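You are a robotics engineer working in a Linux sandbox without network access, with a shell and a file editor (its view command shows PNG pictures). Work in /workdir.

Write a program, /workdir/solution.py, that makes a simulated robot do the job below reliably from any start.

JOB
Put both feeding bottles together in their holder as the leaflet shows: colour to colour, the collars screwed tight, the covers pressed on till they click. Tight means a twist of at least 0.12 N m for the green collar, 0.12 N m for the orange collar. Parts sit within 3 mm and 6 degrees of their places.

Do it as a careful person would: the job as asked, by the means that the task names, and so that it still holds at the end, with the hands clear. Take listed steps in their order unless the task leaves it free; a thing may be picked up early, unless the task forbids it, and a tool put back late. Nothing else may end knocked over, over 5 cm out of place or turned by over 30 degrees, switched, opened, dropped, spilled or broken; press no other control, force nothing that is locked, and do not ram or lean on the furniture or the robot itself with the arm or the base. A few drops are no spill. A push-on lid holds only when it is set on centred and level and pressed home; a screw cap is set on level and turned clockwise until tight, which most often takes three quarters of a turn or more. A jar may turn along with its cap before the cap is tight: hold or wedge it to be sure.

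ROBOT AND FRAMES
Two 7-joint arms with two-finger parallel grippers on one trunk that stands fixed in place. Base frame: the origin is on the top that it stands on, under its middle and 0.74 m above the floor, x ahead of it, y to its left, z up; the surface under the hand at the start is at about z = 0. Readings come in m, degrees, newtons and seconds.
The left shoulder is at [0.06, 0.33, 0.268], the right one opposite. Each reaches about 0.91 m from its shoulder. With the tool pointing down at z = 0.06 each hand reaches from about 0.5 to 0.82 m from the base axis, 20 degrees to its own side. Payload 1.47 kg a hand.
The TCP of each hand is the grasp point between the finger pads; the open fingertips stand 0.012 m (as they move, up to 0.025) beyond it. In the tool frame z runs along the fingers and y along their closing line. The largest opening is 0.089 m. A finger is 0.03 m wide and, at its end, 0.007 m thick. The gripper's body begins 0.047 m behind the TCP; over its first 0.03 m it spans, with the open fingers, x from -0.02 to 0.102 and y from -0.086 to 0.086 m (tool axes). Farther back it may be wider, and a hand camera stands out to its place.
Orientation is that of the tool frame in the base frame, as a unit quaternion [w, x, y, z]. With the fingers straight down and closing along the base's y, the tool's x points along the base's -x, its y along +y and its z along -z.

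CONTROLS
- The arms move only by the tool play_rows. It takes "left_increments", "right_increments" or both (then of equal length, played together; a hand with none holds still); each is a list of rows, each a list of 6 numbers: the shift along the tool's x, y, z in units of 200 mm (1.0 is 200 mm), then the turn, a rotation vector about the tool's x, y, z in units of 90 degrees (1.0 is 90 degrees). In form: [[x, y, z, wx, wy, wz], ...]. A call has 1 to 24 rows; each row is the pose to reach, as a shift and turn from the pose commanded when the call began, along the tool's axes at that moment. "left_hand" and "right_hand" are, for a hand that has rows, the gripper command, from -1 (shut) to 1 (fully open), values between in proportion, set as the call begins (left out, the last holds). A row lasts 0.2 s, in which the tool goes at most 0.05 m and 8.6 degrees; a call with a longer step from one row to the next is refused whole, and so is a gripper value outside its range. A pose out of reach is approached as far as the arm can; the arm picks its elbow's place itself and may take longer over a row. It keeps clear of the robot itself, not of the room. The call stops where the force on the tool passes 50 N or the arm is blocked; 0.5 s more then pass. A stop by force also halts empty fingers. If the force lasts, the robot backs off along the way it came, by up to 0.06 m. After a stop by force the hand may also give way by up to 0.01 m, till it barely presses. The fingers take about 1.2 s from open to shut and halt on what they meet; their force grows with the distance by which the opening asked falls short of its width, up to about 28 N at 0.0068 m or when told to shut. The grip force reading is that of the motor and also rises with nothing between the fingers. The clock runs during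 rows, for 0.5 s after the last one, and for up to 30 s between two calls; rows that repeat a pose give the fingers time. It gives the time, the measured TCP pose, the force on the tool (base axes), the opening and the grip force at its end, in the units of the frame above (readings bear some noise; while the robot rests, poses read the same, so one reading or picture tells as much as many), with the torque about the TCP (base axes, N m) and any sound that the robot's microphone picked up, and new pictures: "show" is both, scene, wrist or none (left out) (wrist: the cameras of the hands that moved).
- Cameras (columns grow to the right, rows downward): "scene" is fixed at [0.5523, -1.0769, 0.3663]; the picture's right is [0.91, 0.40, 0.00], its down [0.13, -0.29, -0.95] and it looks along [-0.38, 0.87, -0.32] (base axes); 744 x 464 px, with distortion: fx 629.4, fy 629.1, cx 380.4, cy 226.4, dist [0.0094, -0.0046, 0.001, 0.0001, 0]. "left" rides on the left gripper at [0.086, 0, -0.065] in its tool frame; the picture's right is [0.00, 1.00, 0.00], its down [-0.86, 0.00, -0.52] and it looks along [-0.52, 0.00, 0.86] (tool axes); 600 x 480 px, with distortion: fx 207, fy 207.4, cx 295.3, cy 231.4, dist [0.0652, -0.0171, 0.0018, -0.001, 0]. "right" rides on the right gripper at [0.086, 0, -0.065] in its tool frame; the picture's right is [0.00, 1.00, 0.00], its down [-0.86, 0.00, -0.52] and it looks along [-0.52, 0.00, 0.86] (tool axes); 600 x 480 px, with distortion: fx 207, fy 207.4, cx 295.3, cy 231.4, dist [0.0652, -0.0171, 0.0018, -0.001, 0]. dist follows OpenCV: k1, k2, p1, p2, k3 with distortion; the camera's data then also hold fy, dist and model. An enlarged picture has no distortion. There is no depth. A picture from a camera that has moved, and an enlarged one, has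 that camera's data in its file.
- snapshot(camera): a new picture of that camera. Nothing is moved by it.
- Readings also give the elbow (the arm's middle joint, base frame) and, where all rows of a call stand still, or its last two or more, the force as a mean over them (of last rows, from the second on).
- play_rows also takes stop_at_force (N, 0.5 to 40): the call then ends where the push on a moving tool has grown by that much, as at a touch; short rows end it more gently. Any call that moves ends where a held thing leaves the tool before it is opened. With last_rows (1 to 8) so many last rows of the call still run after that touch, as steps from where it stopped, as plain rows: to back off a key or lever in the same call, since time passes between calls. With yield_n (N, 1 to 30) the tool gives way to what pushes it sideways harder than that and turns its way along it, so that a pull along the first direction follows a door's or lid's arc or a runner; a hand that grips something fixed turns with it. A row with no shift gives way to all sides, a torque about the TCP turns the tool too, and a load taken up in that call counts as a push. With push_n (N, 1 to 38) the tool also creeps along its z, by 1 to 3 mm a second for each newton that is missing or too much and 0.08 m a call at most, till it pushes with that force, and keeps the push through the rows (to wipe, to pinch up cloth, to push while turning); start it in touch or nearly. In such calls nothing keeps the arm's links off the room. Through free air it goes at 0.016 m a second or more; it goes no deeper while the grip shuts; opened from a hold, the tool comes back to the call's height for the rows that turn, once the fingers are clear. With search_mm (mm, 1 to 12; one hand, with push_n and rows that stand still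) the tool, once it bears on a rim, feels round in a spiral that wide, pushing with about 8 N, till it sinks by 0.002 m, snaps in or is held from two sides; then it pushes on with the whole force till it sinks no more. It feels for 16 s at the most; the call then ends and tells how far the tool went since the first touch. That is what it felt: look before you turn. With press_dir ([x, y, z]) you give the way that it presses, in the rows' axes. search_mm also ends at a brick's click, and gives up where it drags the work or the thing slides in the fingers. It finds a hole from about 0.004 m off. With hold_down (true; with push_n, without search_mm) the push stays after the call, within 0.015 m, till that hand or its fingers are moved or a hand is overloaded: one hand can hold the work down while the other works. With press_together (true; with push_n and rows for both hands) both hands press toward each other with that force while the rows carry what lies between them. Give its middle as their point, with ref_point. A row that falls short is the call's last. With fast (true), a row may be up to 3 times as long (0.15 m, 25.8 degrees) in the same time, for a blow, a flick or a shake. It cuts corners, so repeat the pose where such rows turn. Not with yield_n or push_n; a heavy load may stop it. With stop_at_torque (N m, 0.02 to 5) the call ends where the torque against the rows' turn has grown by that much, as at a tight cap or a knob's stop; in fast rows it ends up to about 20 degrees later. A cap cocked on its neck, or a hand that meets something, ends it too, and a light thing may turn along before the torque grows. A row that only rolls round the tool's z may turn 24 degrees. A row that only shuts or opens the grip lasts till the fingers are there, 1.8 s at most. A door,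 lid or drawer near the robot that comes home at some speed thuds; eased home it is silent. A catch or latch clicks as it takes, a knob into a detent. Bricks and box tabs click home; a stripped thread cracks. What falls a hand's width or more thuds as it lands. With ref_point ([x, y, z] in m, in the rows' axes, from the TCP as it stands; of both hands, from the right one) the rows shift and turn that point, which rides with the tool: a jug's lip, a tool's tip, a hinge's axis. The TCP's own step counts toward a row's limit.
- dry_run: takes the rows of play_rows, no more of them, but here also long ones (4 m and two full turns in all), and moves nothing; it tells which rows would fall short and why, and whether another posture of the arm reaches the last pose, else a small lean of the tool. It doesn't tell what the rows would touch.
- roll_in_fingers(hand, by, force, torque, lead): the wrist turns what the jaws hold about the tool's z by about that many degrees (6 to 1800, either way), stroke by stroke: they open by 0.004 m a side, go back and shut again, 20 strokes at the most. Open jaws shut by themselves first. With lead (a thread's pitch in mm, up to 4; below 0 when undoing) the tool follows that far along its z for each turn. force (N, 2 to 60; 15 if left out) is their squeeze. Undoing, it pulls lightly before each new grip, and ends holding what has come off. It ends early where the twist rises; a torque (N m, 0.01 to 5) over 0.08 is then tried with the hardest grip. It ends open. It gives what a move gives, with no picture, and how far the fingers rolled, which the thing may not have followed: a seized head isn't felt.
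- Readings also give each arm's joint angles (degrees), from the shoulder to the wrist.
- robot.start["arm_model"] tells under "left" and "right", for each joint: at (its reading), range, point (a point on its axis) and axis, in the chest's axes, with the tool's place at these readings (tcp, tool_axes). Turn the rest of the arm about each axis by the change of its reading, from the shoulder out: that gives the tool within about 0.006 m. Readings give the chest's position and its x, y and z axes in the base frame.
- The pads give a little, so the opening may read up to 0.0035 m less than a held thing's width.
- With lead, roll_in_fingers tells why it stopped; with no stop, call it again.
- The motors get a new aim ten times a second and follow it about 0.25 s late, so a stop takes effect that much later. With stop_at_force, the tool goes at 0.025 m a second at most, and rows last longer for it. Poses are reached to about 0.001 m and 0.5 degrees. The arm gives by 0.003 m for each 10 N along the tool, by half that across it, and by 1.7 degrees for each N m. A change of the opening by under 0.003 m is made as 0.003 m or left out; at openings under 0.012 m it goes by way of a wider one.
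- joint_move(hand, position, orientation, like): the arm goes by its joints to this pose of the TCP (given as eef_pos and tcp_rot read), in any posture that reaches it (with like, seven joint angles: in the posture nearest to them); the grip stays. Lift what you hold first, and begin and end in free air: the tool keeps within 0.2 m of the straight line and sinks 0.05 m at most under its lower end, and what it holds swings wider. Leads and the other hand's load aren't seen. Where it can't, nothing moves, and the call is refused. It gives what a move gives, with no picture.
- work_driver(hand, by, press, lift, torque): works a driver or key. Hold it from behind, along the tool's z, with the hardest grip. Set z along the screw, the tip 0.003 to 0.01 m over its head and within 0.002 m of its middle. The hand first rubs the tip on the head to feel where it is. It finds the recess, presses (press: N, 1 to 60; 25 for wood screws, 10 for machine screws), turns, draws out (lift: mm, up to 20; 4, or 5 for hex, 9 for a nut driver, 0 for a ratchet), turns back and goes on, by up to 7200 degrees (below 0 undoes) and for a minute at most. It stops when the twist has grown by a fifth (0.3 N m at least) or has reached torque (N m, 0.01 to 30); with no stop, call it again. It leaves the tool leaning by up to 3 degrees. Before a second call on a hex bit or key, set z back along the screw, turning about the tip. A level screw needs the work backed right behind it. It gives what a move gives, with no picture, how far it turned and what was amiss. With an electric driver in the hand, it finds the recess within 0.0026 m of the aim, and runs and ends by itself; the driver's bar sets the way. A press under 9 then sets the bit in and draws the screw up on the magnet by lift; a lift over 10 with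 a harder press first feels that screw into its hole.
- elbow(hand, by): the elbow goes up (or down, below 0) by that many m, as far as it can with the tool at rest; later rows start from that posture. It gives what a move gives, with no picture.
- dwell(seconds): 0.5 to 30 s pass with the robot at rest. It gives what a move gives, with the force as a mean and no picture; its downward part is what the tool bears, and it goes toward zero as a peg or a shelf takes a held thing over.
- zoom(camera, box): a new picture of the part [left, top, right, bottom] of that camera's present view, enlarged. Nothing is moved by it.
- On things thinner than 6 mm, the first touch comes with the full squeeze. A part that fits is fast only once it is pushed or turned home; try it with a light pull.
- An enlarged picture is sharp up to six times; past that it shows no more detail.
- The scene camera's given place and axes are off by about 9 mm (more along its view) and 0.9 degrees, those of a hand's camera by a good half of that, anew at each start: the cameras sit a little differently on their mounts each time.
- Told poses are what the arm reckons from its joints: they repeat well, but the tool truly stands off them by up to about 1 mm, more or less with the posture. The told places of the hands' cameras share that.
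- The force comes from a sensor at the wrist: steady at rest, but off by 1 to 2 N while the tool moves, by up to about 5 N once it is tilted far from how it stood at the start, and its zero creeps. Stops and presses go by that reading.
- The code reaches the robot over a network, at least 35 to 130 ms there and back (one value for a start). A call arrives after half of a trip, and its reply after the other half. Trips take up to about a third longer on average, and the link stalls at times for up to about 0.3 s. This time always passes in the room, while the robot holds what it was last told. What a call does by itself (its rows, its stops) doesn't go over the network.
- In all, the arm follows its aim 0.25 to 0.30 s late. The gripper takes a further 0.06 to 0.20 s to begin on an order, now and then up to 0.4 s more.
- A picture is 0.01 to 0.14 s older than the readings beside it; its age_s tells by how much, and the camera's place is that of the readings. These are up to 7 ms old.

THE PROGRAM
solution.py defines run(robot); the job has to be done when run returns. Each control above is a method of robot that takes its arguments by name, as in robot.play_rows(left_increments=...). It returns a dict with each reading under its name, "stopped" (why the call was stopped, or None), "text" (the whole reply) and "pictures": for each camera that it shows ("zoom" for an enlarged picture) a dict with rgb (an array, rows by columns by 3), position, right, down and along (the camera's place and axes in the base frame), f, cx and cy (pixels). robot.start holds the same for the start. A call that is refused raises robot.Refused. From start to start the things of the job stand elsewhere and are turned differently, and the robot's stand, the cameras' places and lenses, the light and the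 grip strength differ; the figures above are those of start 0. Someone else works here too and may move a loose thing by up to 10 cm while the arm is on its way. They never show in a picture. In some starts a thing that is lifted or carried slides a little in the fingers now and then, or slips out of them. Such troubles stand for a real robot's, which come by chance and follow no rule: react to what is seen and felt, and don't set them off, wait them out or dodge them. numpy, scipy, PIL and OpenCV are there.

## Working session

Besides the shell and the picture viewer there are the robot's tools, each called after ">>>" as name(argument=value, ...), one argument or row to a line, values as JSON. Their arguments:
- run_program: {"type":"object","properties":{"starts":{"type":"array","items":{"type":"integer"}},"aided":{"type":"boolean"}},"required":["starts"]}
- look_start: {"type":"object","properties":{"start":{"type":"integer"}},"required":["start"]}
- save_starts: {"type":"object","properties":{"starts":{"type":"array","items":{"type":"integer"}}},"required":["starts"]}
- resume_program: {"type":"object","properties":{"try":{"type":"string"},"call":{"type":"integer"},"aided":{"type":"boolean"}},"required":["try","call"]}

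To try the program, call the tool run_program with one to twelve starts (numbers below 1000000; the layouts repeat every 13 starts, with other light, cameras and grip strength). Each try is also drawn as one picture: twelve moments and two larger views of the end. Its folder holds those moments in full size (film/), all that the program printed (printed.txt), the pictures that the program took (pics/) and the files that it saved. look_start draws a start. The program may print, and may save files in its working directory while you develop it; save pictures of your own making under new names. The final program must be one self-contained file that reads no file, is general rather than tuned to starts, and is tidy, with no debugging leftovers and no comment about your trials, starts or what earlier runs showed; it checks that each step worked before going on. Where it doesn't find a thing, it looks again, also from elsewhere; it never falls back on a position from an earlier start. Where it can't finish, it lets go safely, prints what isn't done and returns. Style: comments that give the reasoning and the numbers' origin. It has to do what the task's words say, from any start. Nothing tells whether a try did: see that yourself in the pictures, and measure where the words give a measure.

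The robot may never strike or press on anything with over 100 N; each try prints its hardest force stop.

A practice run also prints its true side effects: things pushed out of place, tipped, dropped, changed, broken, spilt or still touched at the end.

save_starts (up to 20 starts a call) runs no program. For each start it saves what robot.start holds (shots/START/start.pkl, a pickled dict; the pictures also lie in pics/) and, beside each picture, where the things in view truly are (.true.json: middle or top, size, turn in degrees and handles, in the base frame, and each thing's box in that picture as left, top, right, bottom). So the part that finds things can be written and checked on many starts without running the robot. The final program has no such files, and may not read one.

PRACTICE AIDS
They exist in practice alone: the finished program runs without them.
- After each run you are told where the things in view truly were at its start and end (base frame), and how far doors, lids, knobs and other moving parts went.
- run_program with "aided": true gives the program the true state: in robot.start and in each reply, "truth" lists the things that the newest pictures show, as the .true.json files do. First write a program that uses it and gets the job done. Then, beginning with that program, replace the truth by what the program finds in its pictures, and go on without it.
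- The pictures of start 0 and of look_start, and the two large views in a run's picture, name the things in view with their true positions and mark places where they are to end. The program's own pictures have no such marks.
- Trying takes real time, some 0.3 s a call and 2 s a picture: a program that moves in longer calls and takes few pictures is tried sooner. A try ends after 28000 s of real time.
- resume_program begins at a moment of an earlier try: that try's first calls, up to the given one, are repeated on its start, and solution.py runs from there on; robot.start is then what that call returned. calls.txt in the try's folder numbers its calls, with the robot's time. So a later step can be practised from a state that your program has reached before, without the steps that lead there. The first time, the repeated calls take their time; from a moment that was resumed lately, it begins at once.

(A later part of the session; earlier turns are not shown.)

```bash
cd /workdir; cat src/c_search.py src/d_arm.py
```

```text
# ---------------------------------------------------------------- finding things on the table

BASE = np.array([0.06, -0.33, 0.0])     # the right arm's foot
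MAST = np.zeros(3)
CELL = 4 * MM
GRID = np.stack(np.meshgrid(np.arange(-0.2, 0.76, CELL), np.arange(-0.8, 0.36, CELL), indexing="ij"), -1)
LEAFLET_WIDTH, LEAFLET_DEPTH, LEAFLET_HEIGHT = 0.42, 0.193, 0.265
SOCKET_PITCH = 0.11


def near_the_arm():
    """The cells within the arm's reach that the robot itself does not stand on."""
    from_base = np.linalg.norm(GRID - BASE[:2], axis=-1)
    return (from_base > 0.065) & (from_base < 0.7) & (np.linalg.norm(GRID - MAST[:2], axis=-1) > 0.06)


def table_colour(views):
    """The table fills most of the ground round the arm, so the median there is its colour."""
    ground = np.array([BASE + r * heading(a) for r in np.arange(0.1, 0.45, 0.02) for a in range(-30, 100, 3)])
    pixels = np.concatenate([sample(v.rgb, v.project(ground)[None])[0][v.sees(ground)] for v in views])
    for _ in range(3):
        colour = np.median(pixels, axis=0)
        off = np.ptp(np.log((pixels + 4) / (colour + 4)), axis=1)
        pixels = pixels[off <= np.percentile(off, 75)]
    return colour


def colour_maps(view, table):
    """For each colour how surely each pixel has it. Ratios to the table's colour cancel light and cast."""
    ratio = np.log((cv2.GaussianBlur(view.rgb, (0, 0), 0.7) + 4) / (table + 4)).astype(np.float32)
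    light = ratio[..., 1]
    # White things are 0.16 redder and 0.14 less blue than the table.
    red, blue = ratio[..., 0] - light - 0.16, ratio[..., 2] - light + 0.14
    burnt_out = ramp(view.rgb.min(-1), 225, 245)
    grey = np.maximum(ramp(np.hypot(red, blue), 0.15, 0.08), burnt_out)
    return {"green": ramp(np.minimum(-red, -blue), 0.02, 0.12),
            "orange": ramp(red - blue, 0.12, 0.3) * ramp(red, -0.08, 0.0),
            "blue": ramp(blue - red + 0.3 * np.minimum(light, 0.4), 0.42, 0.52),
            "grey": grey * ramp(light, -0.7, -0.4),
            "white": grey * ramp(light, -0.15, 0.15),
            "dark": ramp(light, -0.3, -0.7),
            "table": ramp(np.hypot(red + 0.16, blue - 0.14), 0.14, 0.09) * ramp(light, -0.9, -0.6)}


# What a part looks like from above: (colour, height, inner and outer radius in mm, share that is enough).
# A share of 0 means that the colour must be absent there.
def collar_marks(colour):
    return [(colour, 20, 15, 22, 0.8), ("dark", 22, 0, 10, 0.8), (colour, 11, 32, 38, 0)]


def cover_marks(colour):
    return [(colour, 42, 0, 12, 1), (colour, 15, 0, 22, 1), (colour, 20, 38, 44, 0)]


BOTTLE_MARKS = [("grey", 108, 0, 18, 0.8), ("grey", 45, 0, 24, 0.7), ("grey", 80, 40, 46, 0)]
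TEAT_MARKS = [("orange", 3, 0, 15, 0.9), ("orange", 28, 0, 5, 0.9), ("orange", 10, 24, 30, 0)]
VENT_MARKS = [("blue", 91, 0, 16, 0.9), ("blue", 91, 24, 30, 0)]
SOCKET_MARKS = [("dark", 30, 0, 22, 0.6), ("grey", 34, 27, 33, 0.8), ("dark", 34, 28, 36, 0)]


class Survey:
    """A few wide pictures, laid out on a grid over the table."""

    def __init__(self, views, table, hidden=None):
        self.views, self.hidden = views, hidden
        self.colours = [colour_maps(view, table) for view in views]
        self.layers = {}

    def layer(self, index, height):
        """Pixels of the grid lifted to that height (mm), and where the view sees it from near enough."""
        view = self.views[index]
        if (index, height) not in self.layers:
            points = np.dstack([GRID, np.full(GRID.shape[:2], height * MM)])
            coarse, eye = points[1::3, 1::3], view.camera[:3, 3]
            seen = view.sees(coarse) & (np.linalg.norm(coarse - eye, axis=-1) < 0.6)
            if self.hidden is not None:
                seen &= ~self.hidden(eye, coarse)
            seen = cv2.resize(seen.astype(np.float32), GRID.shape[1::-1], interpolation=cv2.INTER_NEAREST)
            self.layers[index, height] = view.project(points).astype(np.float32), seen
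        return self.layers[index, height]

    def likeness(self, marks, foot):
        """For each cell, how much a part with these marks seems to stand there."""
        scores = []
        for index, colours in enumerate(self.colours):
            score = 1.0
            for colour, height, inner, outer, enough in marks:
                pixels, seen = self.layer(index, round(height + foot / MM))
                line = np.arange(-12, 13) * CELL / MM
                radius = np.hypot(line, line[:, None])
                ring = ((radius >= inner) & (radius <= outer)).astype(np.float32)
                share = cv2.filter2D(sample(colours[colour], pixels) * seen, -1, ring / ring.sum())
                score = score * (np.minimum(share / enough, 1) if enough else 1 - share)
            scores.append(score)
        # The two best views count: in the others the part may be hidden.
        return np.sort(scores, axis=0)[-2:].mean(0)

    def nearest_views(self, point):
        near = sorted(self.views, key=lambda view: apart(view.camera[:3, 3], point))
        return [view for view in near if view.sees(point[None])[0]][:2]

    def candidates(self, solid, marks, foot, allowed, count=4):
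        """The likeliest places of a part as (merit, position), checked against its outline."""
        score = self.likeness(marks, foot) * allowed
        found = []
        for _ in range(count):
            cell = np.unravel_index(score.argmax(), score.shape)
            if score[cell] < 0.12:
                break
            near = self.nearest_views(at_height(GRID[cell], foot + solid.height))
            position, edges = fit_standing(near, solid, at_height(GRID[cell], foot), 0.008, self.hidden)
            found.append((score[cell] * max(edges, 0), position))
            score = score * (np.linalg.norm(GRID - GRID[cell], axis=-1) > 0.03)
        return sorted(found, key=lambda item: -item[0])

    def patches(self, colour, radius, known, count=4):
        """Points in space where two views agree on a patch of the colour that none of the known outlines explain."""
        maps = []
        for view, colours in zip(self.views, self.colours):
            maps.append(colours[colour].copy())
            for points in known:
                hull = cv2.convexHull(view.project(points).clip(-2000, 2000).astype(np.int32))
                cv2.fillConvexPoly(maps[-1], hull, 0)
                cv2.polylines(maps[-1], [hull], True, 0, 3)
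        heights, scores = range(10, 170, 10), []
        for height in heights:
            shares = [cv2.GaussianBlur(sample(colour_map, pixels) * seen, (0, 0), radius / CELL / 2) for
                      colour_map, (pixels, seen) in zip(maps, (self.layer(i, height) for i in range(len(maps))))]
            # Low places come first: that is where things come to rest.
            scores.append(np.sqrt(np.sort(shares, axis=0)[-2:].prod(0)) * (1 - height / 600))
        scores, found = np.array(scores) * near_the_arm(), []
        while len(found) < count and scores.max() > 0.08:
            level, *cell = np.unravel_index(scores.argmax(), scores.shape)
            found.append(at_height(GRID[tuple(cell)], heights[level] * MM))
            scores *= np.linalg.norm(GRID - GRID[tuple(cell)], axis=-1) > 0.035
        return found

    def greenness(self, position):
        """How much more green than orange shows on the two bands of a bottle that stands there."""
        bands = position + np.array([0.026 * heading(a) + z * UP for a in range(0, 360, 15) for z in (0.012, 0.0775)])
        return sum(sample(colours["green"] - colours["orange"], view.project(bands)[None])[0][view.sees(bands)].sum()
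                   for view, colours in zip(self.views, self.colours))

    def leaflet(self):
        """The middle of the leaflet's lower edge, with y pointing away behind it: white meets the table there."""
        layers = [self.layer(index, 4) for index in range(len(self.views))]
        white = sum(sample(colours["white"], pixels) * seen for colours, (pixels, seen) in zip(self.colours, layers))
        white = white / np.maximum(sum(seen for _, seen in layers), 1)
        line = np.arange(-64, 65) * CELL
        best = -1, None
        for angle in np.arange(-120, 30, 1.5):
            along = np.abs(line[:, None] * heading(angle)[0] + line * heading(angle)[1]) - LEAFLET_WIDTH / 2
            behind = line[:, None] * heading(angle + 90)[0] + line * heading(angle + 90)[1]
            strip = ramp(np.abs(behind), 0, CELL) * ramp(np.abs(behind), 0.018, 0.014) * (along < 0.04)
            kernel = strip * np.where((behind > 0) & (along < 0), 1, -1)
            score = cv2.filter2D(white, -1, (kernel / strip.sum()).astype(np.float32))
            cell = np.unravel_index(score.argmax(), score.shape)
            if score[cell] > best[0]:
                best = score[cell], pose_of(at_height(GRID[cell], 0), turn(angle * UP))
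        return best[1]


def leaflet_hides(leaflet, eye, points):
    slope = np.degrees(np.arctan2(LEAFLET_HEIGHT, LEAFLET_DEPTH))
    to_board = np.linalg.inv(leaflet @ pose_of(np.zeros(3), turn([slope, 0, 0])))
    return ray_hits_box(apply(to_board, eye), apply(to_board, points), [-LEAFLET_WIDTH / 2, 0.005, -0.01],
                        [LEAFLET_WIDTH / 2, np.hypot(LEAFLET_HEIGHT, LEAFLET_DEPTH), 0])


def calibrate(views, solid, position):
    """How the camera truly sits, from pictures of one part taken all round it; also the rest error in m."""
    error, spread = np.eye(4), [0.01, 0.01, 0.01, 0, 0, 0]
    poses = [pose_of(fit_standing([view], solid, position, 0.022)[0]) for view in views]
    found = np.zeros(8)
    for _ in range(2):
        poses = [fit_edges([view], solid, pose, spread) for view, pose in zip(views, poses)]
        matches = [match_edges(view, solid, pose, 0.8 * MM) for view, pose in zip(views, poses)]

        def offsets(guess):
            place = position + at_height(guess[6:] * MM, 0)
            for view, (points, pixels, normals, weights) in zip(views, matches):
                view.error = pose_of(guess[:3] * MM, turn(guess[3:6]))
                off = ((view.project(place + points) - pixels) * normals).sum(1)
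                yield weights * off / view.pixels_per_metre(place) / MM

        # The data sheet's tolerances (5 mm, half a degree) hold what the pictures leave open.
        found = least_squares(lambda guess: np.r_[np.concatenate(list(offsets(guess))) / 5, guess[:3] / 20,
                                                  guess[3:6] / 2], found, loss="soft_l1", f_scale=0.1).x
        rest = max(np.median(np.abs(off)) if len(off) > 30 else np.inf for off in offsets(found)) * MM
        error = views[0].error
        poses = [pose_of(position + at_height(found[6:] * MM, 0))] * len(views)
    return error, rest


# ---------------------------------------------------------------- the arm

OPEN = 0.089
DOWN = np.diag([1.0, -1.0, -1.0])       # fingers down, the camera's side toward x


class Trouble(Exception):
    """A step did not work out; it may be tried again."""


class Dropped(Trouble):
    """The part is no longer in the hand."""


def hand_at(position, yaw, hold):
    """The tool's pose when a frame in which it has the pose `hold` stands upright at that position."""
    return pose_of(position, turn(yaw * UP)) @ hold


def raised(pose, by):
    return pose_of(by * UP) @ pose


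def difference(a, b):
    """The shift and the rotation vector (degrees) from pose a to pose b, along a's axes."""
    step = np.linalg.inv(a) @ b
    return step[:3, 3], Rotation.from_matrix(step[:3, :3]).as_rotvec(degrees=True)


def in_steps(start, poses, length, swing):
    """The straight way through the poses, cut into steps of at most that length and swing."""
    steps = []
    for pose in poses:
        shift, rotation = difference(start, pose)
        count = int(max(np.linalg.norm(shift) / length, np.linalg.norm(rotation) / swing)) + 1
        steps += [start @ pose_of(shift * i / count, turn(rotation * i / count)) for i in range(1, count + 1)]
        start = pose
    return steps


def arc(start, goal):
    """Poses on a way round the arm's foot, the wrist turning the way that keeps its last joint in range."""
    def polar(pose):
        out, yaw = pose[:3, 3] - BASE, bearing(pose[:3, 0])
        values = [np.hypot(out[0], out[1]), wrap(bearing(out) - 45) + 45, out[2], wrap(yaw - bearing(out))]
        return np.r_[values, Rotation.from_matrix(turn(-yaw * UP) @ pose[:3, :3] @ DOWN).as_rotvec(degrees=True)]

    a, b = polar(start), polar(goal)
    swing = abs(b[1] - a[1]) + abs(b[3] - a[3])
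    poses = []
    for share in np.linspace(0, 1, min(int(swing / 15) + 2, 14))[1:]:
        radius, side, z, twist, *lean = a + share * (b - a)
        # Nearer than 0.2 m to its foot the arm cannot turn the hand freely, so the way bulges outward.
        radius += max(0.2 - radius, 0) * min(3 * share, 3 - 3 * share, 1) * min(swing / 60, 1)
        poses.append(pose_of(BASE + radius * heading(side) + z * UP, turn((side + twist) * UP) @ turn(lean) @ DOWN))
    return poses


class Arm:
    """The right arm, which does all the work, and its camera."""

    def __init__(self, robot):
        self.robot, self.state = robot, robot.start
        self.lens = robot.start["pictures"]["right"]
        self.camera_error = np.eye(4)

    def call(self, control, **arguments):
        try:
            reply = getattr(self.robot, control)(**arguments)
        except self.robot.Refused as refusal:
            raise Trouble(f"{control} was refused: {refusal}") from None
        if "right_eef_pos" in reply:
            self.state = reply
        if "left the tool" in (reply.get("stopped") or ""):
            raise Dropped("the part slipped out of the fingers")
        return reply

    def pose(self, hand="right"):
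        w, x, y, z = self.state[hand + "_tcp_rot"]
        return pose_of(self.state[hand + "_eef_pos"], Rotation.from_quat([x, y, z, w]).as_matrix())

    @property
    def opening(self):
        return self.state["right_width"]

    def rows(self, poses, hand="right"):
        steps = (difference(self.pose(hand), pose) for pose in poses)
        return [np.r_[shift / 0.2, rotation / 90].tolist() for shift, rotation in steps]

    def reaches(self, poses):
        try:
            return "fall short" not in self.call("dry_run", right_increments=self.rows(poses))["text"]
        except Trouble:
            return False

    def play(self, poses, length=0.045, swing=8.0, **options):
        """Moves through the poses until something stops the arm; returns the last reply."""
        steps = in_steps(self.pose(), poses, length, swing)
        if options.get("fast"):
            steps.append(steps[-1])
        while True:
            reply = self.call("play_rows", right_increments=self.rows(steps[:22]), **options)
            steps = steps[22:]
            if reply["stopped"] or not steps:
                return reply
            steps = in_steps(self.pose(), steps[:1], length, swing) + steps[1:]

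    def move(self, poses, opening=None, **options):
        """A move through free air, which has to arrive."""
        if opening is not None:
            options["right_hand"] = 2 * opening / OPEN - 1
        if options.get("fast"):
            options.update(length=0.07, swing=16.0)
        reply = self.play(poses, **options)
        shift, rotation = difference(self.pose(), poses[-1])
        if reply["stopped"] or np.linalg.norm(shift) > 0.004 or np.linalg.norm(rotation) > 2.5:
            raise Trouble(f"the arm did not arrive ({reply['stopped'] or 'out of reach'})")

    def grip(self, opening):
        return self.call("play_rows", right_increments=[[0] * 6], right_hand=2 * opening / OPEN - 1)

    def look(self):
        return View(self.call("snapshot", camera="right")["pictures"]["right"], self.camera_error, self.opening)

    def look_closely(self, point, size):
        """An enlarged picture that shows a ball of that diameter round the point."""
        camera = self.pose() @ MOUNT
        wide = View(dict(self.lens, position=camera[:3, 3], right=camera[:3, 0], down=camera[:3, 1],
                         along=camera[:3, 2]), self.camera_error, self.opening)
        whole = np.array(wide.rgb.shape[1::-1])
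        half = whole / 2 * np.clip(size * wide.pixels_per_metre(point) / whole[1], 1 / 6, 1)
        middle = np.clip(wide.project(point), half, whole - half)
        reply = self.call("zoom", camera="right", box=[int(v) for v in np.r_[middle - half, middle + half]])
        return View(reply["pictures"]["zoom"], self.camera_error, self.opening)


def hand_points(opening):
    """Points on the hand's skin in the tool frame, from the data sheet and from side views of it."""
    pad, tip = opening / 2, fingertip(opening)
    finger = [(pad, tip), (pad + 0.007, tip), (pad + 0.011, tip - 0.015), (pad + 0.015, tip - 0.03),
              (pad + 0.024, tip - 0.045), (pad + 0.042, tip - 0.06), (pad + 0.042, tip - 0.085)]
    points = [(x, side * y, z) for y, z in finger for x in (-0.015, 0, 0.015) for side in (-1, 1)]
    slices = [(-0.022, 0.022, 0.05, -0.047), (-0.032, 0.032, 0.052, -0.08),         # body
              (-0.04, 0.04, 0.052, -0.12), (-0.045, 0.045, 0.045, -0.17), (-0.06, 0.06, 0.06, -0.23),
              (0.07, 0.09, 0.018, -0.047), (0.065, 0.102, 0.018, -0.058),           # camera and its stick
              (0.04, 0.102, 0.018, -0.082),
              (-0.065, -0.035, 0.02, -0.07), (-0.065, -0.035, 0.02, -0.12)]         # box at the back
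    for back, front, half, z in slices:
        points += [(x, y, z) for x in np.linspace(back, front, 4) for y in np.linspace(-half, half, int(half / 0.008) + 1)]
    return np.array(points)


def wrist_points(pose):
    """The wrist's second housing: a 55 mm ball, 0.26 m behind the TCP and 76 mm off its axis toward the arm's foot."""
    along, middle = pose[:3, 2], apply(pose, -0.26 * UP)
    inward = unit(at_height(BASE - middle, 0))
    return middle + 0.076 * unit(inward - (inward @ along) * along) + 0.055 * np.r_[np.eye(3), -np.eye(3)]
```

```bash
cd /workdir; cat src/e_room.py src/f_look.py
```

```text
# ---------------------------------------------------------------- the things and the room they take

class Kind:
    """What all parts of one kind share. Lengths are given in mm; heights on the part count from its foot."""

    def __init__(self, name, solid, marks, colour=None, anchors=(), lying=90, topples=0, **lengths):
        self.name, self.solid = name, solid
        self.marks = marks                          # for a bottle's colour, how it looks from above
        self.colour = colour                        # its own colour, where that is not the bottle's
        self.anchors = np.array(anchors) * MM       # heights round which that colour gathers
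        self.lying = lying                          # its tilt when it lies on its side
        self.topples = topples                      # a tilt from which it surely falls back on its foot
        self.foot = lengths.get("foot", 0) * MM     # height of its foot where it waits
        self.seat = lengths.get("seat", 0) * MM     # height of its foot once it is set on
        self.tips = lengths.get("tips", 0) * MM     # how far down the fingertips go on it
        self.width = lengths.get("width", 0) * MM   # the opening read when it is held there
        self.waist = lengths.get("waist", 0) * MM   # where it is taken when it does not stand
        self.gives = lengths.get("gives", 0) * MM   # a soft part is squeezed by only so much

    def hold(self, lean):
        """The tool's pose in the part's frame. When it leans, the fingertips' low corner keeps their height."""
        sine = np.sin(np.radians(lean))
        tips = pose_of([-0.018 * sine, 0, self.tips + 0.015 * sine], turn([0, lean, 0]) @ DOWN)
        return tips @ pose_of([0, 0, -fingertip(self.width)])

    def side_hold(self, lean):
        """The same for a part taken across its waist, at any angle to its axis."""
        beyond = 0.012 if self.solid.radius > 0.025 else 0.007
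        tips = pose_of(self.waist * UP, turn([0, lean, 0]) @ DOWN) @ pose_of(beyond * UP)
        return tips @ pose_of([0, 0, -fingertip(2 * self.solid.radius)])


# Seats add up from the socket's floor at 8 mm. `topples` is about half the angle at which a part balances.
SOCKETS = Kind("socket", SOCKET, lambda colour: SOCKET_MARKS)
BOTTLES = Kind("bottle", BOTTLE, lambda colour: BOTTLE_MARKS, anchors=(12, 78), topples=6,
               seat=8, tips=56, width=51.5, waist=60)
VENTS = Kind("vent tube", VENT, lambda colour: VENT_MARKS, "blue", anchors=(86,), lying=81,
             foot=8, seat=32, tips=78, width=34.5, waist=89.5)
TEATS = Kind("teat", TEAT, lambda colour: TEAT_MARKS, "orange", anchors=(12,), lying=109, topples=32,
             seat=123, tips=4.2, width=24, waist=2, gives=3.5)
COLLARS = Kind("collar", COLLAR, collar_marks, anchors=(11,), topples=36, seat=115, tips=3, width=45.5, waist=8)
COVERS = Kind("cover", COVER, cover_marks, anchors=(21,), lying=97, topples=26,
              seat=128, tips=3, width=46, waist=7, gives=4)
STEPS = (BOTTLES, VENTS, TEATS, COLLARS, COVERS)
COLOURS = ("green", "orange")
RIM, COLLAR_TIGHT, COVER_HOME = 0.120, 0.110, 0.126
THREAD_PITCH, THREAD_TURNS = 0.003, 560


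class Part:
    def __init__(self, kind, colour):
        self.kind, self.colour, self.solid = kind, colour, kind.solid
        self.pose = None                # None while its place is unknown or it is in the hand
        self.placed = kind is SOCKETS
        self.astray = False             # it may have fallen, so it need not be standing

    def __str__(self):
        if self.kind in (SOCKETS, VENTS, TEATS):
            return f"{self.kind.name} of the {self.colour} bottle"
        return f"{self.colour} {self.kind.name}"

    @property
    def position(self):
        return self.pose[:3, 3]

    @property
    def hue(self):
        return self.kind.colour or self.colour

    @property
    def visible_solid(self):
        """Socket and bottle hide the lower end of what stands in them."""
        covered = {BOTTLES: 30, VENTS: 87}
        return self.solid.upper(covered[self.kind]) if self.placed and self.kind in covered else self.solid

    def posts(self):
        """Upright cylinders (x, y, radius, top) that together contain the part."""
        profile = self.solid.profile
        if tilt_of(self.pose) < 5:
            return [(*self.position[:2], r, self.position[2] + z) for r, z in profile[1:]]
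        heights = np.linspace(0, self.solid.height, int(self.solid.height / 0.008))
        radii = np.interp(heights, profile[:, 1], profile[:, 0]) + 0.002
        return [(x, y, r, z + r) for (x, y, z), r in zip(apply(self.pose, heights[:, None] * UP), radii)]


class Room:
    """Where everything stands, as far as it is known."""

    def __init__(self):
        self.parts = {(kind, colour): Part(kind, colour) for kind in (SOCKETS, *STEPS) for colour in COLOURS}
        self.leaflet = None
        self.pegs = []          # of the drying stand

    def standing(self, but=()):
        return [part for part in self.parts.values() if part.pose is not None and part not in but]

    def stack(self, colour):
        """The socket of that colour's bottle and what is on it, from the bottom up."""
        return [part for part in self.parts.values() if part.colour == colour and part.placed]

    def move_stack(self, colour, position):
        for part in self.stack(colour):
            part.pose = pose_of(at_height(position, 0 if part.pose is None else part.position[2]))

    def clearance(self, points, but=()):
        """How near the points come to any thing (a lower bound)."""
        posts = [post for part in self.standing(but) for post in part.posts()] + [(*BASE[:2], 0.05, 0.2)]
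        posts += [(*peg[:2], radius, top) for peg in self.pegs for radius, top in ((0.008, 0.044), (0.036, 0.008))]
        sockets = [part.position for part in self.standing(but) if part.kind is SOCKETS]
        if len(sockets) == 2:
            posts += [(*place[:2], 0.046, 0.008) for place in np.linspace(*sockets, 5)]
        posts, points = np.array(posts), points.reshape(-1, 3)
        off = np.hypot(points[:, :1] - posts[:, 0], points[:, 1:2] - posts[:, 1]) - posts[:, 2]
        nearest = np.maximum(off, points[:, 2:] - posts[:, 3]).min()
        if self.leaflet is not None:
            # The leaflet's place is known to about 8 mm across its edge and 20 mm along it.
            x, y, z = apply(np.linalg.inv(self.leaflet), points).T
            before = (LEAFLET_DEPTH * z - LEAFLET_HEIGHT * y) / np.hypot(LEAFLET_DEPTH, LEAFLET_HEIGHT)
            sides = [np.abs(x) - LEAFLET_WIDTH / 2 - 0.02, before - 0.006, y - LEAFLET_DEPTH - 0.02, z - LEAFLET_HEIGHT]
            nearest = min(nearest, np.max(sides, axis=0).min())
        return nearest

    def hides(self, eye, points, but=()):
        hidden = leaflet_hides(self.leaflet, eye, points)
        middle = points.mean(0) if len(points) else eye
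        for part in self.standing(but):
            # Only a part near the line of sight is worth the test.
            if np.linalg.norm(np.cross(part.position - eye, unit(middle - eye))) < 0.09 + part.solid.height:
                to_part = np.linalg.inv(part.pose)
                hidden |= part.solid.hides(apply(to_part, eye), apply(to_part, points))
        return hidden


# ---------------------------------------------------------------- getting about and looking

HOVER = 0.15                            # TCP height at which the fingertips pass over a standing bottle
LEANS = (0, 5, 10, 15, 20, 26, 32)      # close to its own foot the arm reaches only with the hand leaning outward
# Where the camera looks the table over from: distance and direction from the arm's foot, and height.
LOOKOUTS = ((0.38, -25, 0.30), (0.30, 15, 0.30), (0.28, 55, 0.30), (0.22, 90, 0.24), (0.20, 130, 0.22))
SEEN = 0.3                              # edge score that shows a part to be there: it earns about 0.6, clutter 0.15


def lookout(radius, side, z):
    return hand_at(BASE + radius * heading(side) + z * UP, side, pose_of(np.zeros(3), DOWN))


class Scout:
    """Takes the hand about without touching anything, and keeps track of where things are."""

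    def __init__(self, robot):
        self.arm, self.room = Arm(robot), Room()
        self.survey = None      # the latest wide pictures
        self.held = None        # the part in the hand
        self.hold = None        # the tool's pose in that part's frame

    def swept(self, poses, opening, load=None):
        """Points of hand and wrist at these poses, and of a load given by its points in the tool frame."""
        points = hand_points(opening) if load is None else np.r_[hand_points(opening), load]
        return np.array([np.r_[apply(pose, points), wrist_points(pose)] for pose in poses])

    def route(self, goal):
        """The lowest way to the goal that passes well over everything, or None."""
        start = self.arm.pose()
        load = apply(np.linalg.inv(self.hold), self.held.solid.skin) if self.held else None
        for z in np.arange(max(min(start[2, 3], goal[2, 3]), HOVER), 0.5, 0.025):
            up, over = raised(start, max(z - start[2, 3], 0)), raised(goal, max(z - goal[2, 3], 0))
            across = arc(up, over)
            points = self.swept([up] + in_steps(up, across, 0.015, 8), self.arm.opening, load)
            if self.room.clearance(points) > 0.015 and points[..., 2].min() > 0.02:
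                return [up] * bool(z > start[2, 3]) + across + [goal] * bool(z > goal[2, 3])
        return None

    def travel(self, goal, opening=None):
        way = self.route(goal)
        if way is None:
            raise Trouble("no free way for the arm")
        if self.held:
            # A part is drawn out of where it stands gently, and is well clear before the way bends.
            way = in_steps(self.arm.pose(), way[:1], 0.025, 8) + way
        self.arm.move(way, opening, fast=self.held is None)

    def cost_of(self, pose, rise, opening, sight, but, margin=0.005):
        """How awkward it is to come straight down to this pose and see that point from it; None if too tight."""
        poses = [raised(pose, z) for z in np.linspace(0, rise, int(rise / 0.015) + 2)]
        twist = wrap(bearing(pose[:3, 0]) - bearing(pose[:3, 3] - BASE))
        points = self.swept(poses, opening)
        if abs(twist) > 160 or points[..., 2].min() < 0.0015:
            return None
        free = self.room.clearance(points, but)
        if free < margin:
            return None
        ring = np.array([sight + 0.02 * heading(a) for a in range(0, 360, 45)])
        blind = np.mean([self.room.hides((p @ MOUNT)[:3, 3], ring, but) for p in (poses[0], poses[-1])])
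        swing = abs(wrap(bearing(pose[:3, 0]) - bearing(self.arm.pose()[:3, 0])))
        return abs(twist) / 100 + swing / 400 + max(0.02 - free, 0) / 0.005 + 4 * blind

    def can_reach(self, pose, rise):
        way = self.route(raised(pose, rise))
        # A little more reach toward the arm's foot is asked for, to leave room for corrections.
        nearer = pose_of(0.005 * unit(at_height(BASE - pose[:3, 3], 0))) @ pose
        return way is not None and self.arm.reaches(way + [pose, nearer])

    def choose_yaw(self, position, hold, rise, opening, but, margin=0.005):
        """The best way to turn the hand for working straight down onto a place, or None."""
        side, options = bearing(position - BASE), []
        for yaw in side + np.arange(-150, 151, 15):
            cost = self.cost_of(hand_at(position, yaw, hold), rise, opening, position + 0.02 * UP, but, margin)
            if cost is not None:
                options.append((cost, yaw))
        # Reach is best with the camera's side outward, so the least twisted of all is always among those tried.
        options = sorted(options)[:5] + sorted(sorted(options)[5:], key=lambda option: abs(option[1] - side))[:2]
        return next((yaw for _, yaw in options if self.can_reach(hand_at(position, yaw, hold), rise)), None)

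    def go_home(self):
        """Up, and by the joints into the plain elbow-up posture from which everything is reached best."""
        pose = self.arm.pose()
        self.arm.play([raised(pose, max(0.34 - pose[2, 3], 0))])
        home = lookout(0.36, -25, 0.36)
        x, y, z, w = Rotation.from_matrix(home[:3, :3]).as_quat()
        self.arm.call("joint_move", hand="right", position=home[:3, 3].tolist(), orientation=[w, x, y, z],
                      like=[-25, -20, 0, 120, 0, 80, 0])

    def park_left_arm(self):
        """Up over the leaflet and off to its own side."""
        start = self.arm.pose("left")
        way = [raised(start, 0.42 - start[2, 3]), pose_of([0.33, 0.25, 0.42], start[:3, :3])]
        self.arm.call("play_rows", left_increments=self.arm.rows(in_steps(start, way, 0.048, 8)[:24], "left"))

    # ------------------------------------------------------------ the whole table

    def look_round(self, aside=0):
        """Wide pictures from all the lookouts; `aside` shifts them, for a second opinion."""
        self.go_home()
        views = []
        for radius, side, z in LOOKOUTS:
            try:
                self.travel(lookout(radius + aside / 400, side - aside, z), None if self.held else OPEN)
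            except Dropped:
                raise
            except Trouble:
                pass    # a picture from wherever the hand got to serves too
            views.append(self.arm.look())
        self.find_all(views)

    def find_all(self, views):
        """Confirms each thing where it was, and searches the table for those that are not there."""
        room, table = self.room, table_colour(views)
        room.leaflet = Survey(views, table).leaflet()
        self.survey = survey = Survey(views, table, lambda eye, points: leaflet_hides(room.leaflet, eye, points))
        allowed = near_the_arm()

        def claim(position, radius):
            allowed[np.linalg.norm(GRID - position[:2], axis=-1) < radius + 0.012] = False

        def search(part, foot):
            found = survey.candidates(part.visible_solid, part.kind.marks(part.colour), foot, allowed, 5)
            return [item for item in found if item[0] > 0.08]

        def still_there(part):
            near = survey.nearest_views(part.position + part.solid.height * UP)
            hidden = self.hider(room.stack(part.colour) if part.placed else [part], False)
            return fit_standing(near, part.visible_solid, part.position, 0.004, hidden)[1] > SEEN

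        # Once the bottles are in it, the holder is confirmed by them and found anew by what is on top of them.
        stacks = [room.stack(colour) for colour in COLOURS]
        if not all(stack[0].pose is not None and any(map(still_there, stack[:2])) for stack in stacks):
            found = [search(stack[-1], 0 if stack[-1].pose is None else stack[-1].position[2]) for stack in stacks]
            # Green is on the left for one who faces the leaflet.
            pairs = [(a[0] + b[0], a[1], b[1]) for a in found[0] for b in found[1]
                     if abs(apart(a[1], b[1]) - SOCKET_PITCH) < 0.012
                     and (len(stacks[0]) > 1 or (b[1] - a[1]) @ room.leaflet[:3, 0] > 0)]
            for colour, position in zip(COLOURS, max(pairs, key=lambda pair: pair[0])[1:] if pairs else ()):
                room.move_stack(colour, position)
        for part in room.standing():
            if part.placed or still_there(part):
                claim(part.position, part.solid.radius)
            else:
                part.pose = None
        # The most telling looks come first, so that their places are not offered to the others.
        for kind in (COLLARS, VENTS, BOTTLES, COVERS, TEATS):
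            sought = [part for part in (room.parts[kind, colour] for colour in COLOURS)
                      if part.pose is None and not (part.placed or part.astray or part is self.held)]
            for part in sought:
                for _, position in search(part, kind.foot)[:1]:
                    part.pose = pose_of(position)
                    claim(position, part.solid.radius)
            places = [part.position for part in sought if part.pose is not None]
            if len(places) == 2 and kind in (BOTTLES, VENTS, TEATS):
                # Bottles are told apart by their bands; of two like parts each goes to the socket on its side.
                greenness = survey.greenness if kind is BOTTLES else lambda place: -place @ room.leaflet[:3, 0]
                if greenness(places[0]) < greenness(places[1]):
                    sought[0].pose, sought[1].pose = sought[1].pose, sought[0].pose
            if places and kind is VENTS:
                room.pegs = places if len(places) == 2 else room.pegs + places

    # ------------------------------------------------------------ single things

    def look_from(self, poses, point, size, but=()):
        """An enlarged picture of the point from the first of the poses that is free and has it in sight, or None."""
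        ring = point + np.array([0.02 * heading(a) for a in range(0, 360, 45)])
        for pose in poses:
            column = self.swept([raised(pose, z) for z in (0, 0.03, 0.06, 0.09)], OPEN)
            if self.room.clearance(column, but) > 0.02 and self.room.hides((pose @ MOUNT)[:3, 3], ring, but).mean() < 0.3:
                way = self.route(pose)
                if way is not None and self.arm.reaches(way):
                    self.arm.move(way, OPEN, fast=True)
                    return self.arm.look_closely(point, size)
        return None

    def calibrate_camera(self, collar):
        """Looks at a collar from all round and from near and far: only the camera's true place explains it all."""
        side, views = bearing(collar.position - BASE), []
        for twist, offset in ((110, (-0.05, 0.06, 0.22)), (110, (0, 0, 0.08)), (0, (-0.04, -0.06, 0.15)),
                              (0, (0, 0, 0.07)), (-110, (0, 0, 0.08)), (-110, (0.02, 0.03, 0.22))):
            poses = [raised(hand_at(collar.position, side + twist + more, pose_of(offset, DOWN)), higher)
                     for higher in (0, 0.07) for more in (0, 25, -25, 45, -45)]
            views.append(self.look_from(poses, collar.position + 0.011 * UP, 0.1, [collar]))
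        views = [view for view in views if view is not None]
        error, rest = calibrate(views, COLLAR, collar.position) if len(views) >= 4 else (None, np.inf)
        if rest > 0.6 * MM:
            raise Trouble("the camera could not be calibrated")
        self.arm.camera_error = error
        for view in self.survey.views:
            view.error = error
        for part in self.room.standing():
            part.pose = None
        self.find_all(self.survey.views)

    def hider(self, but, with_load=True):
        """A test for what the things in the room and the part in the hand hide from the camera."""
        def hidden(eye, points):
            result = self.room.hides(eye, points, but)
            if self.held and with_load:
                to_part = self.hold @ np.linalg.inv(self.arm.pose())
                result |= self.held.solid.hides(apply(to_part, eye), apply(to_part, points))
            return result
        return hidden

    def measure(self, part, reach=0.012):
        """Looks closely at an upright part and corrects its place. Returns by how much."""
        solid = part.visible_solid
        low = max(solid.above, 0)
        view = self.arm.look_closely(part.position + (low + solid.height) / 2 * UP,
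                                     max(2 * solid.radius, solid.height - low) + 2 * reach + 0.015)
        but = self.room.stack(part.colour) if part.placed else [part]
        position, score = fit_standing([view], solid, part.position, reach, self.hider(but))
        if score < SEEN:
            raise Trouble(f"the {part} is not where it was")
        moved = apart(position, part.position)
        if part.placed:
            self.room.move_stack(part.colour, position)
        else:
            part.pose = pose_of(position)
        return moved

    def inspect(self, part, point):
        """Finds how a part lies near that point, from two sides. Returns whether it is there."""
        side = bearing(point - BASE)
        # The camera needs no place right over the part, and the arm is cramped near its foot.
        over = BASE + max(apart(point, BASE), 0.2) * heading(side) + max(point[2] + 0.16, 0.2) * UP
        views = []
        for twists in ((70, 110, 40, 150, 20), (-70, -110, -40, -150, -20), (0,)):
            poses = [hand_at(over, side + twist, pose_of(higher * UP, DOWN)) for higher in (0, 0.08) for twist in twists]
            view = self.look_from(poses, point, 1.5 * part.solid.height + 0.06) if len(views) < 2 else None
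            views += [view] * (view is not None)
        pose, score = fit_any_pose(views, part.solid, part.kind.anchors, point, self.hider([part]))
        if score < SEEN:
            return False
        if tilt_of(pose) < 5:
            # Upright: on the table unless it is clearly higher.
            middle = apply(pose, part.solid.height / 2 * UP) - part.solid.height / 2 * UP
            pose = pose_of(middle if middle[2] > 0.004 else at_height(middle, 0))
        part.pose = pose
        return True

    def search_for(self, part):
        """Finds a part that may lie anywhere and any way round, by its colour in the latest wide pictures."""
        known = [apply(other.pose, other.solid.skin) for other in self.room.standing([part])
                 if other.hue == part.hue and other.kind is not SOCKETS]
        if not any(self.inspect(part, point) for point in self.survey.patches(part.hue, 0.016, known)):
            raise Trouble(f"the {part} is nowhere to be seen")
```

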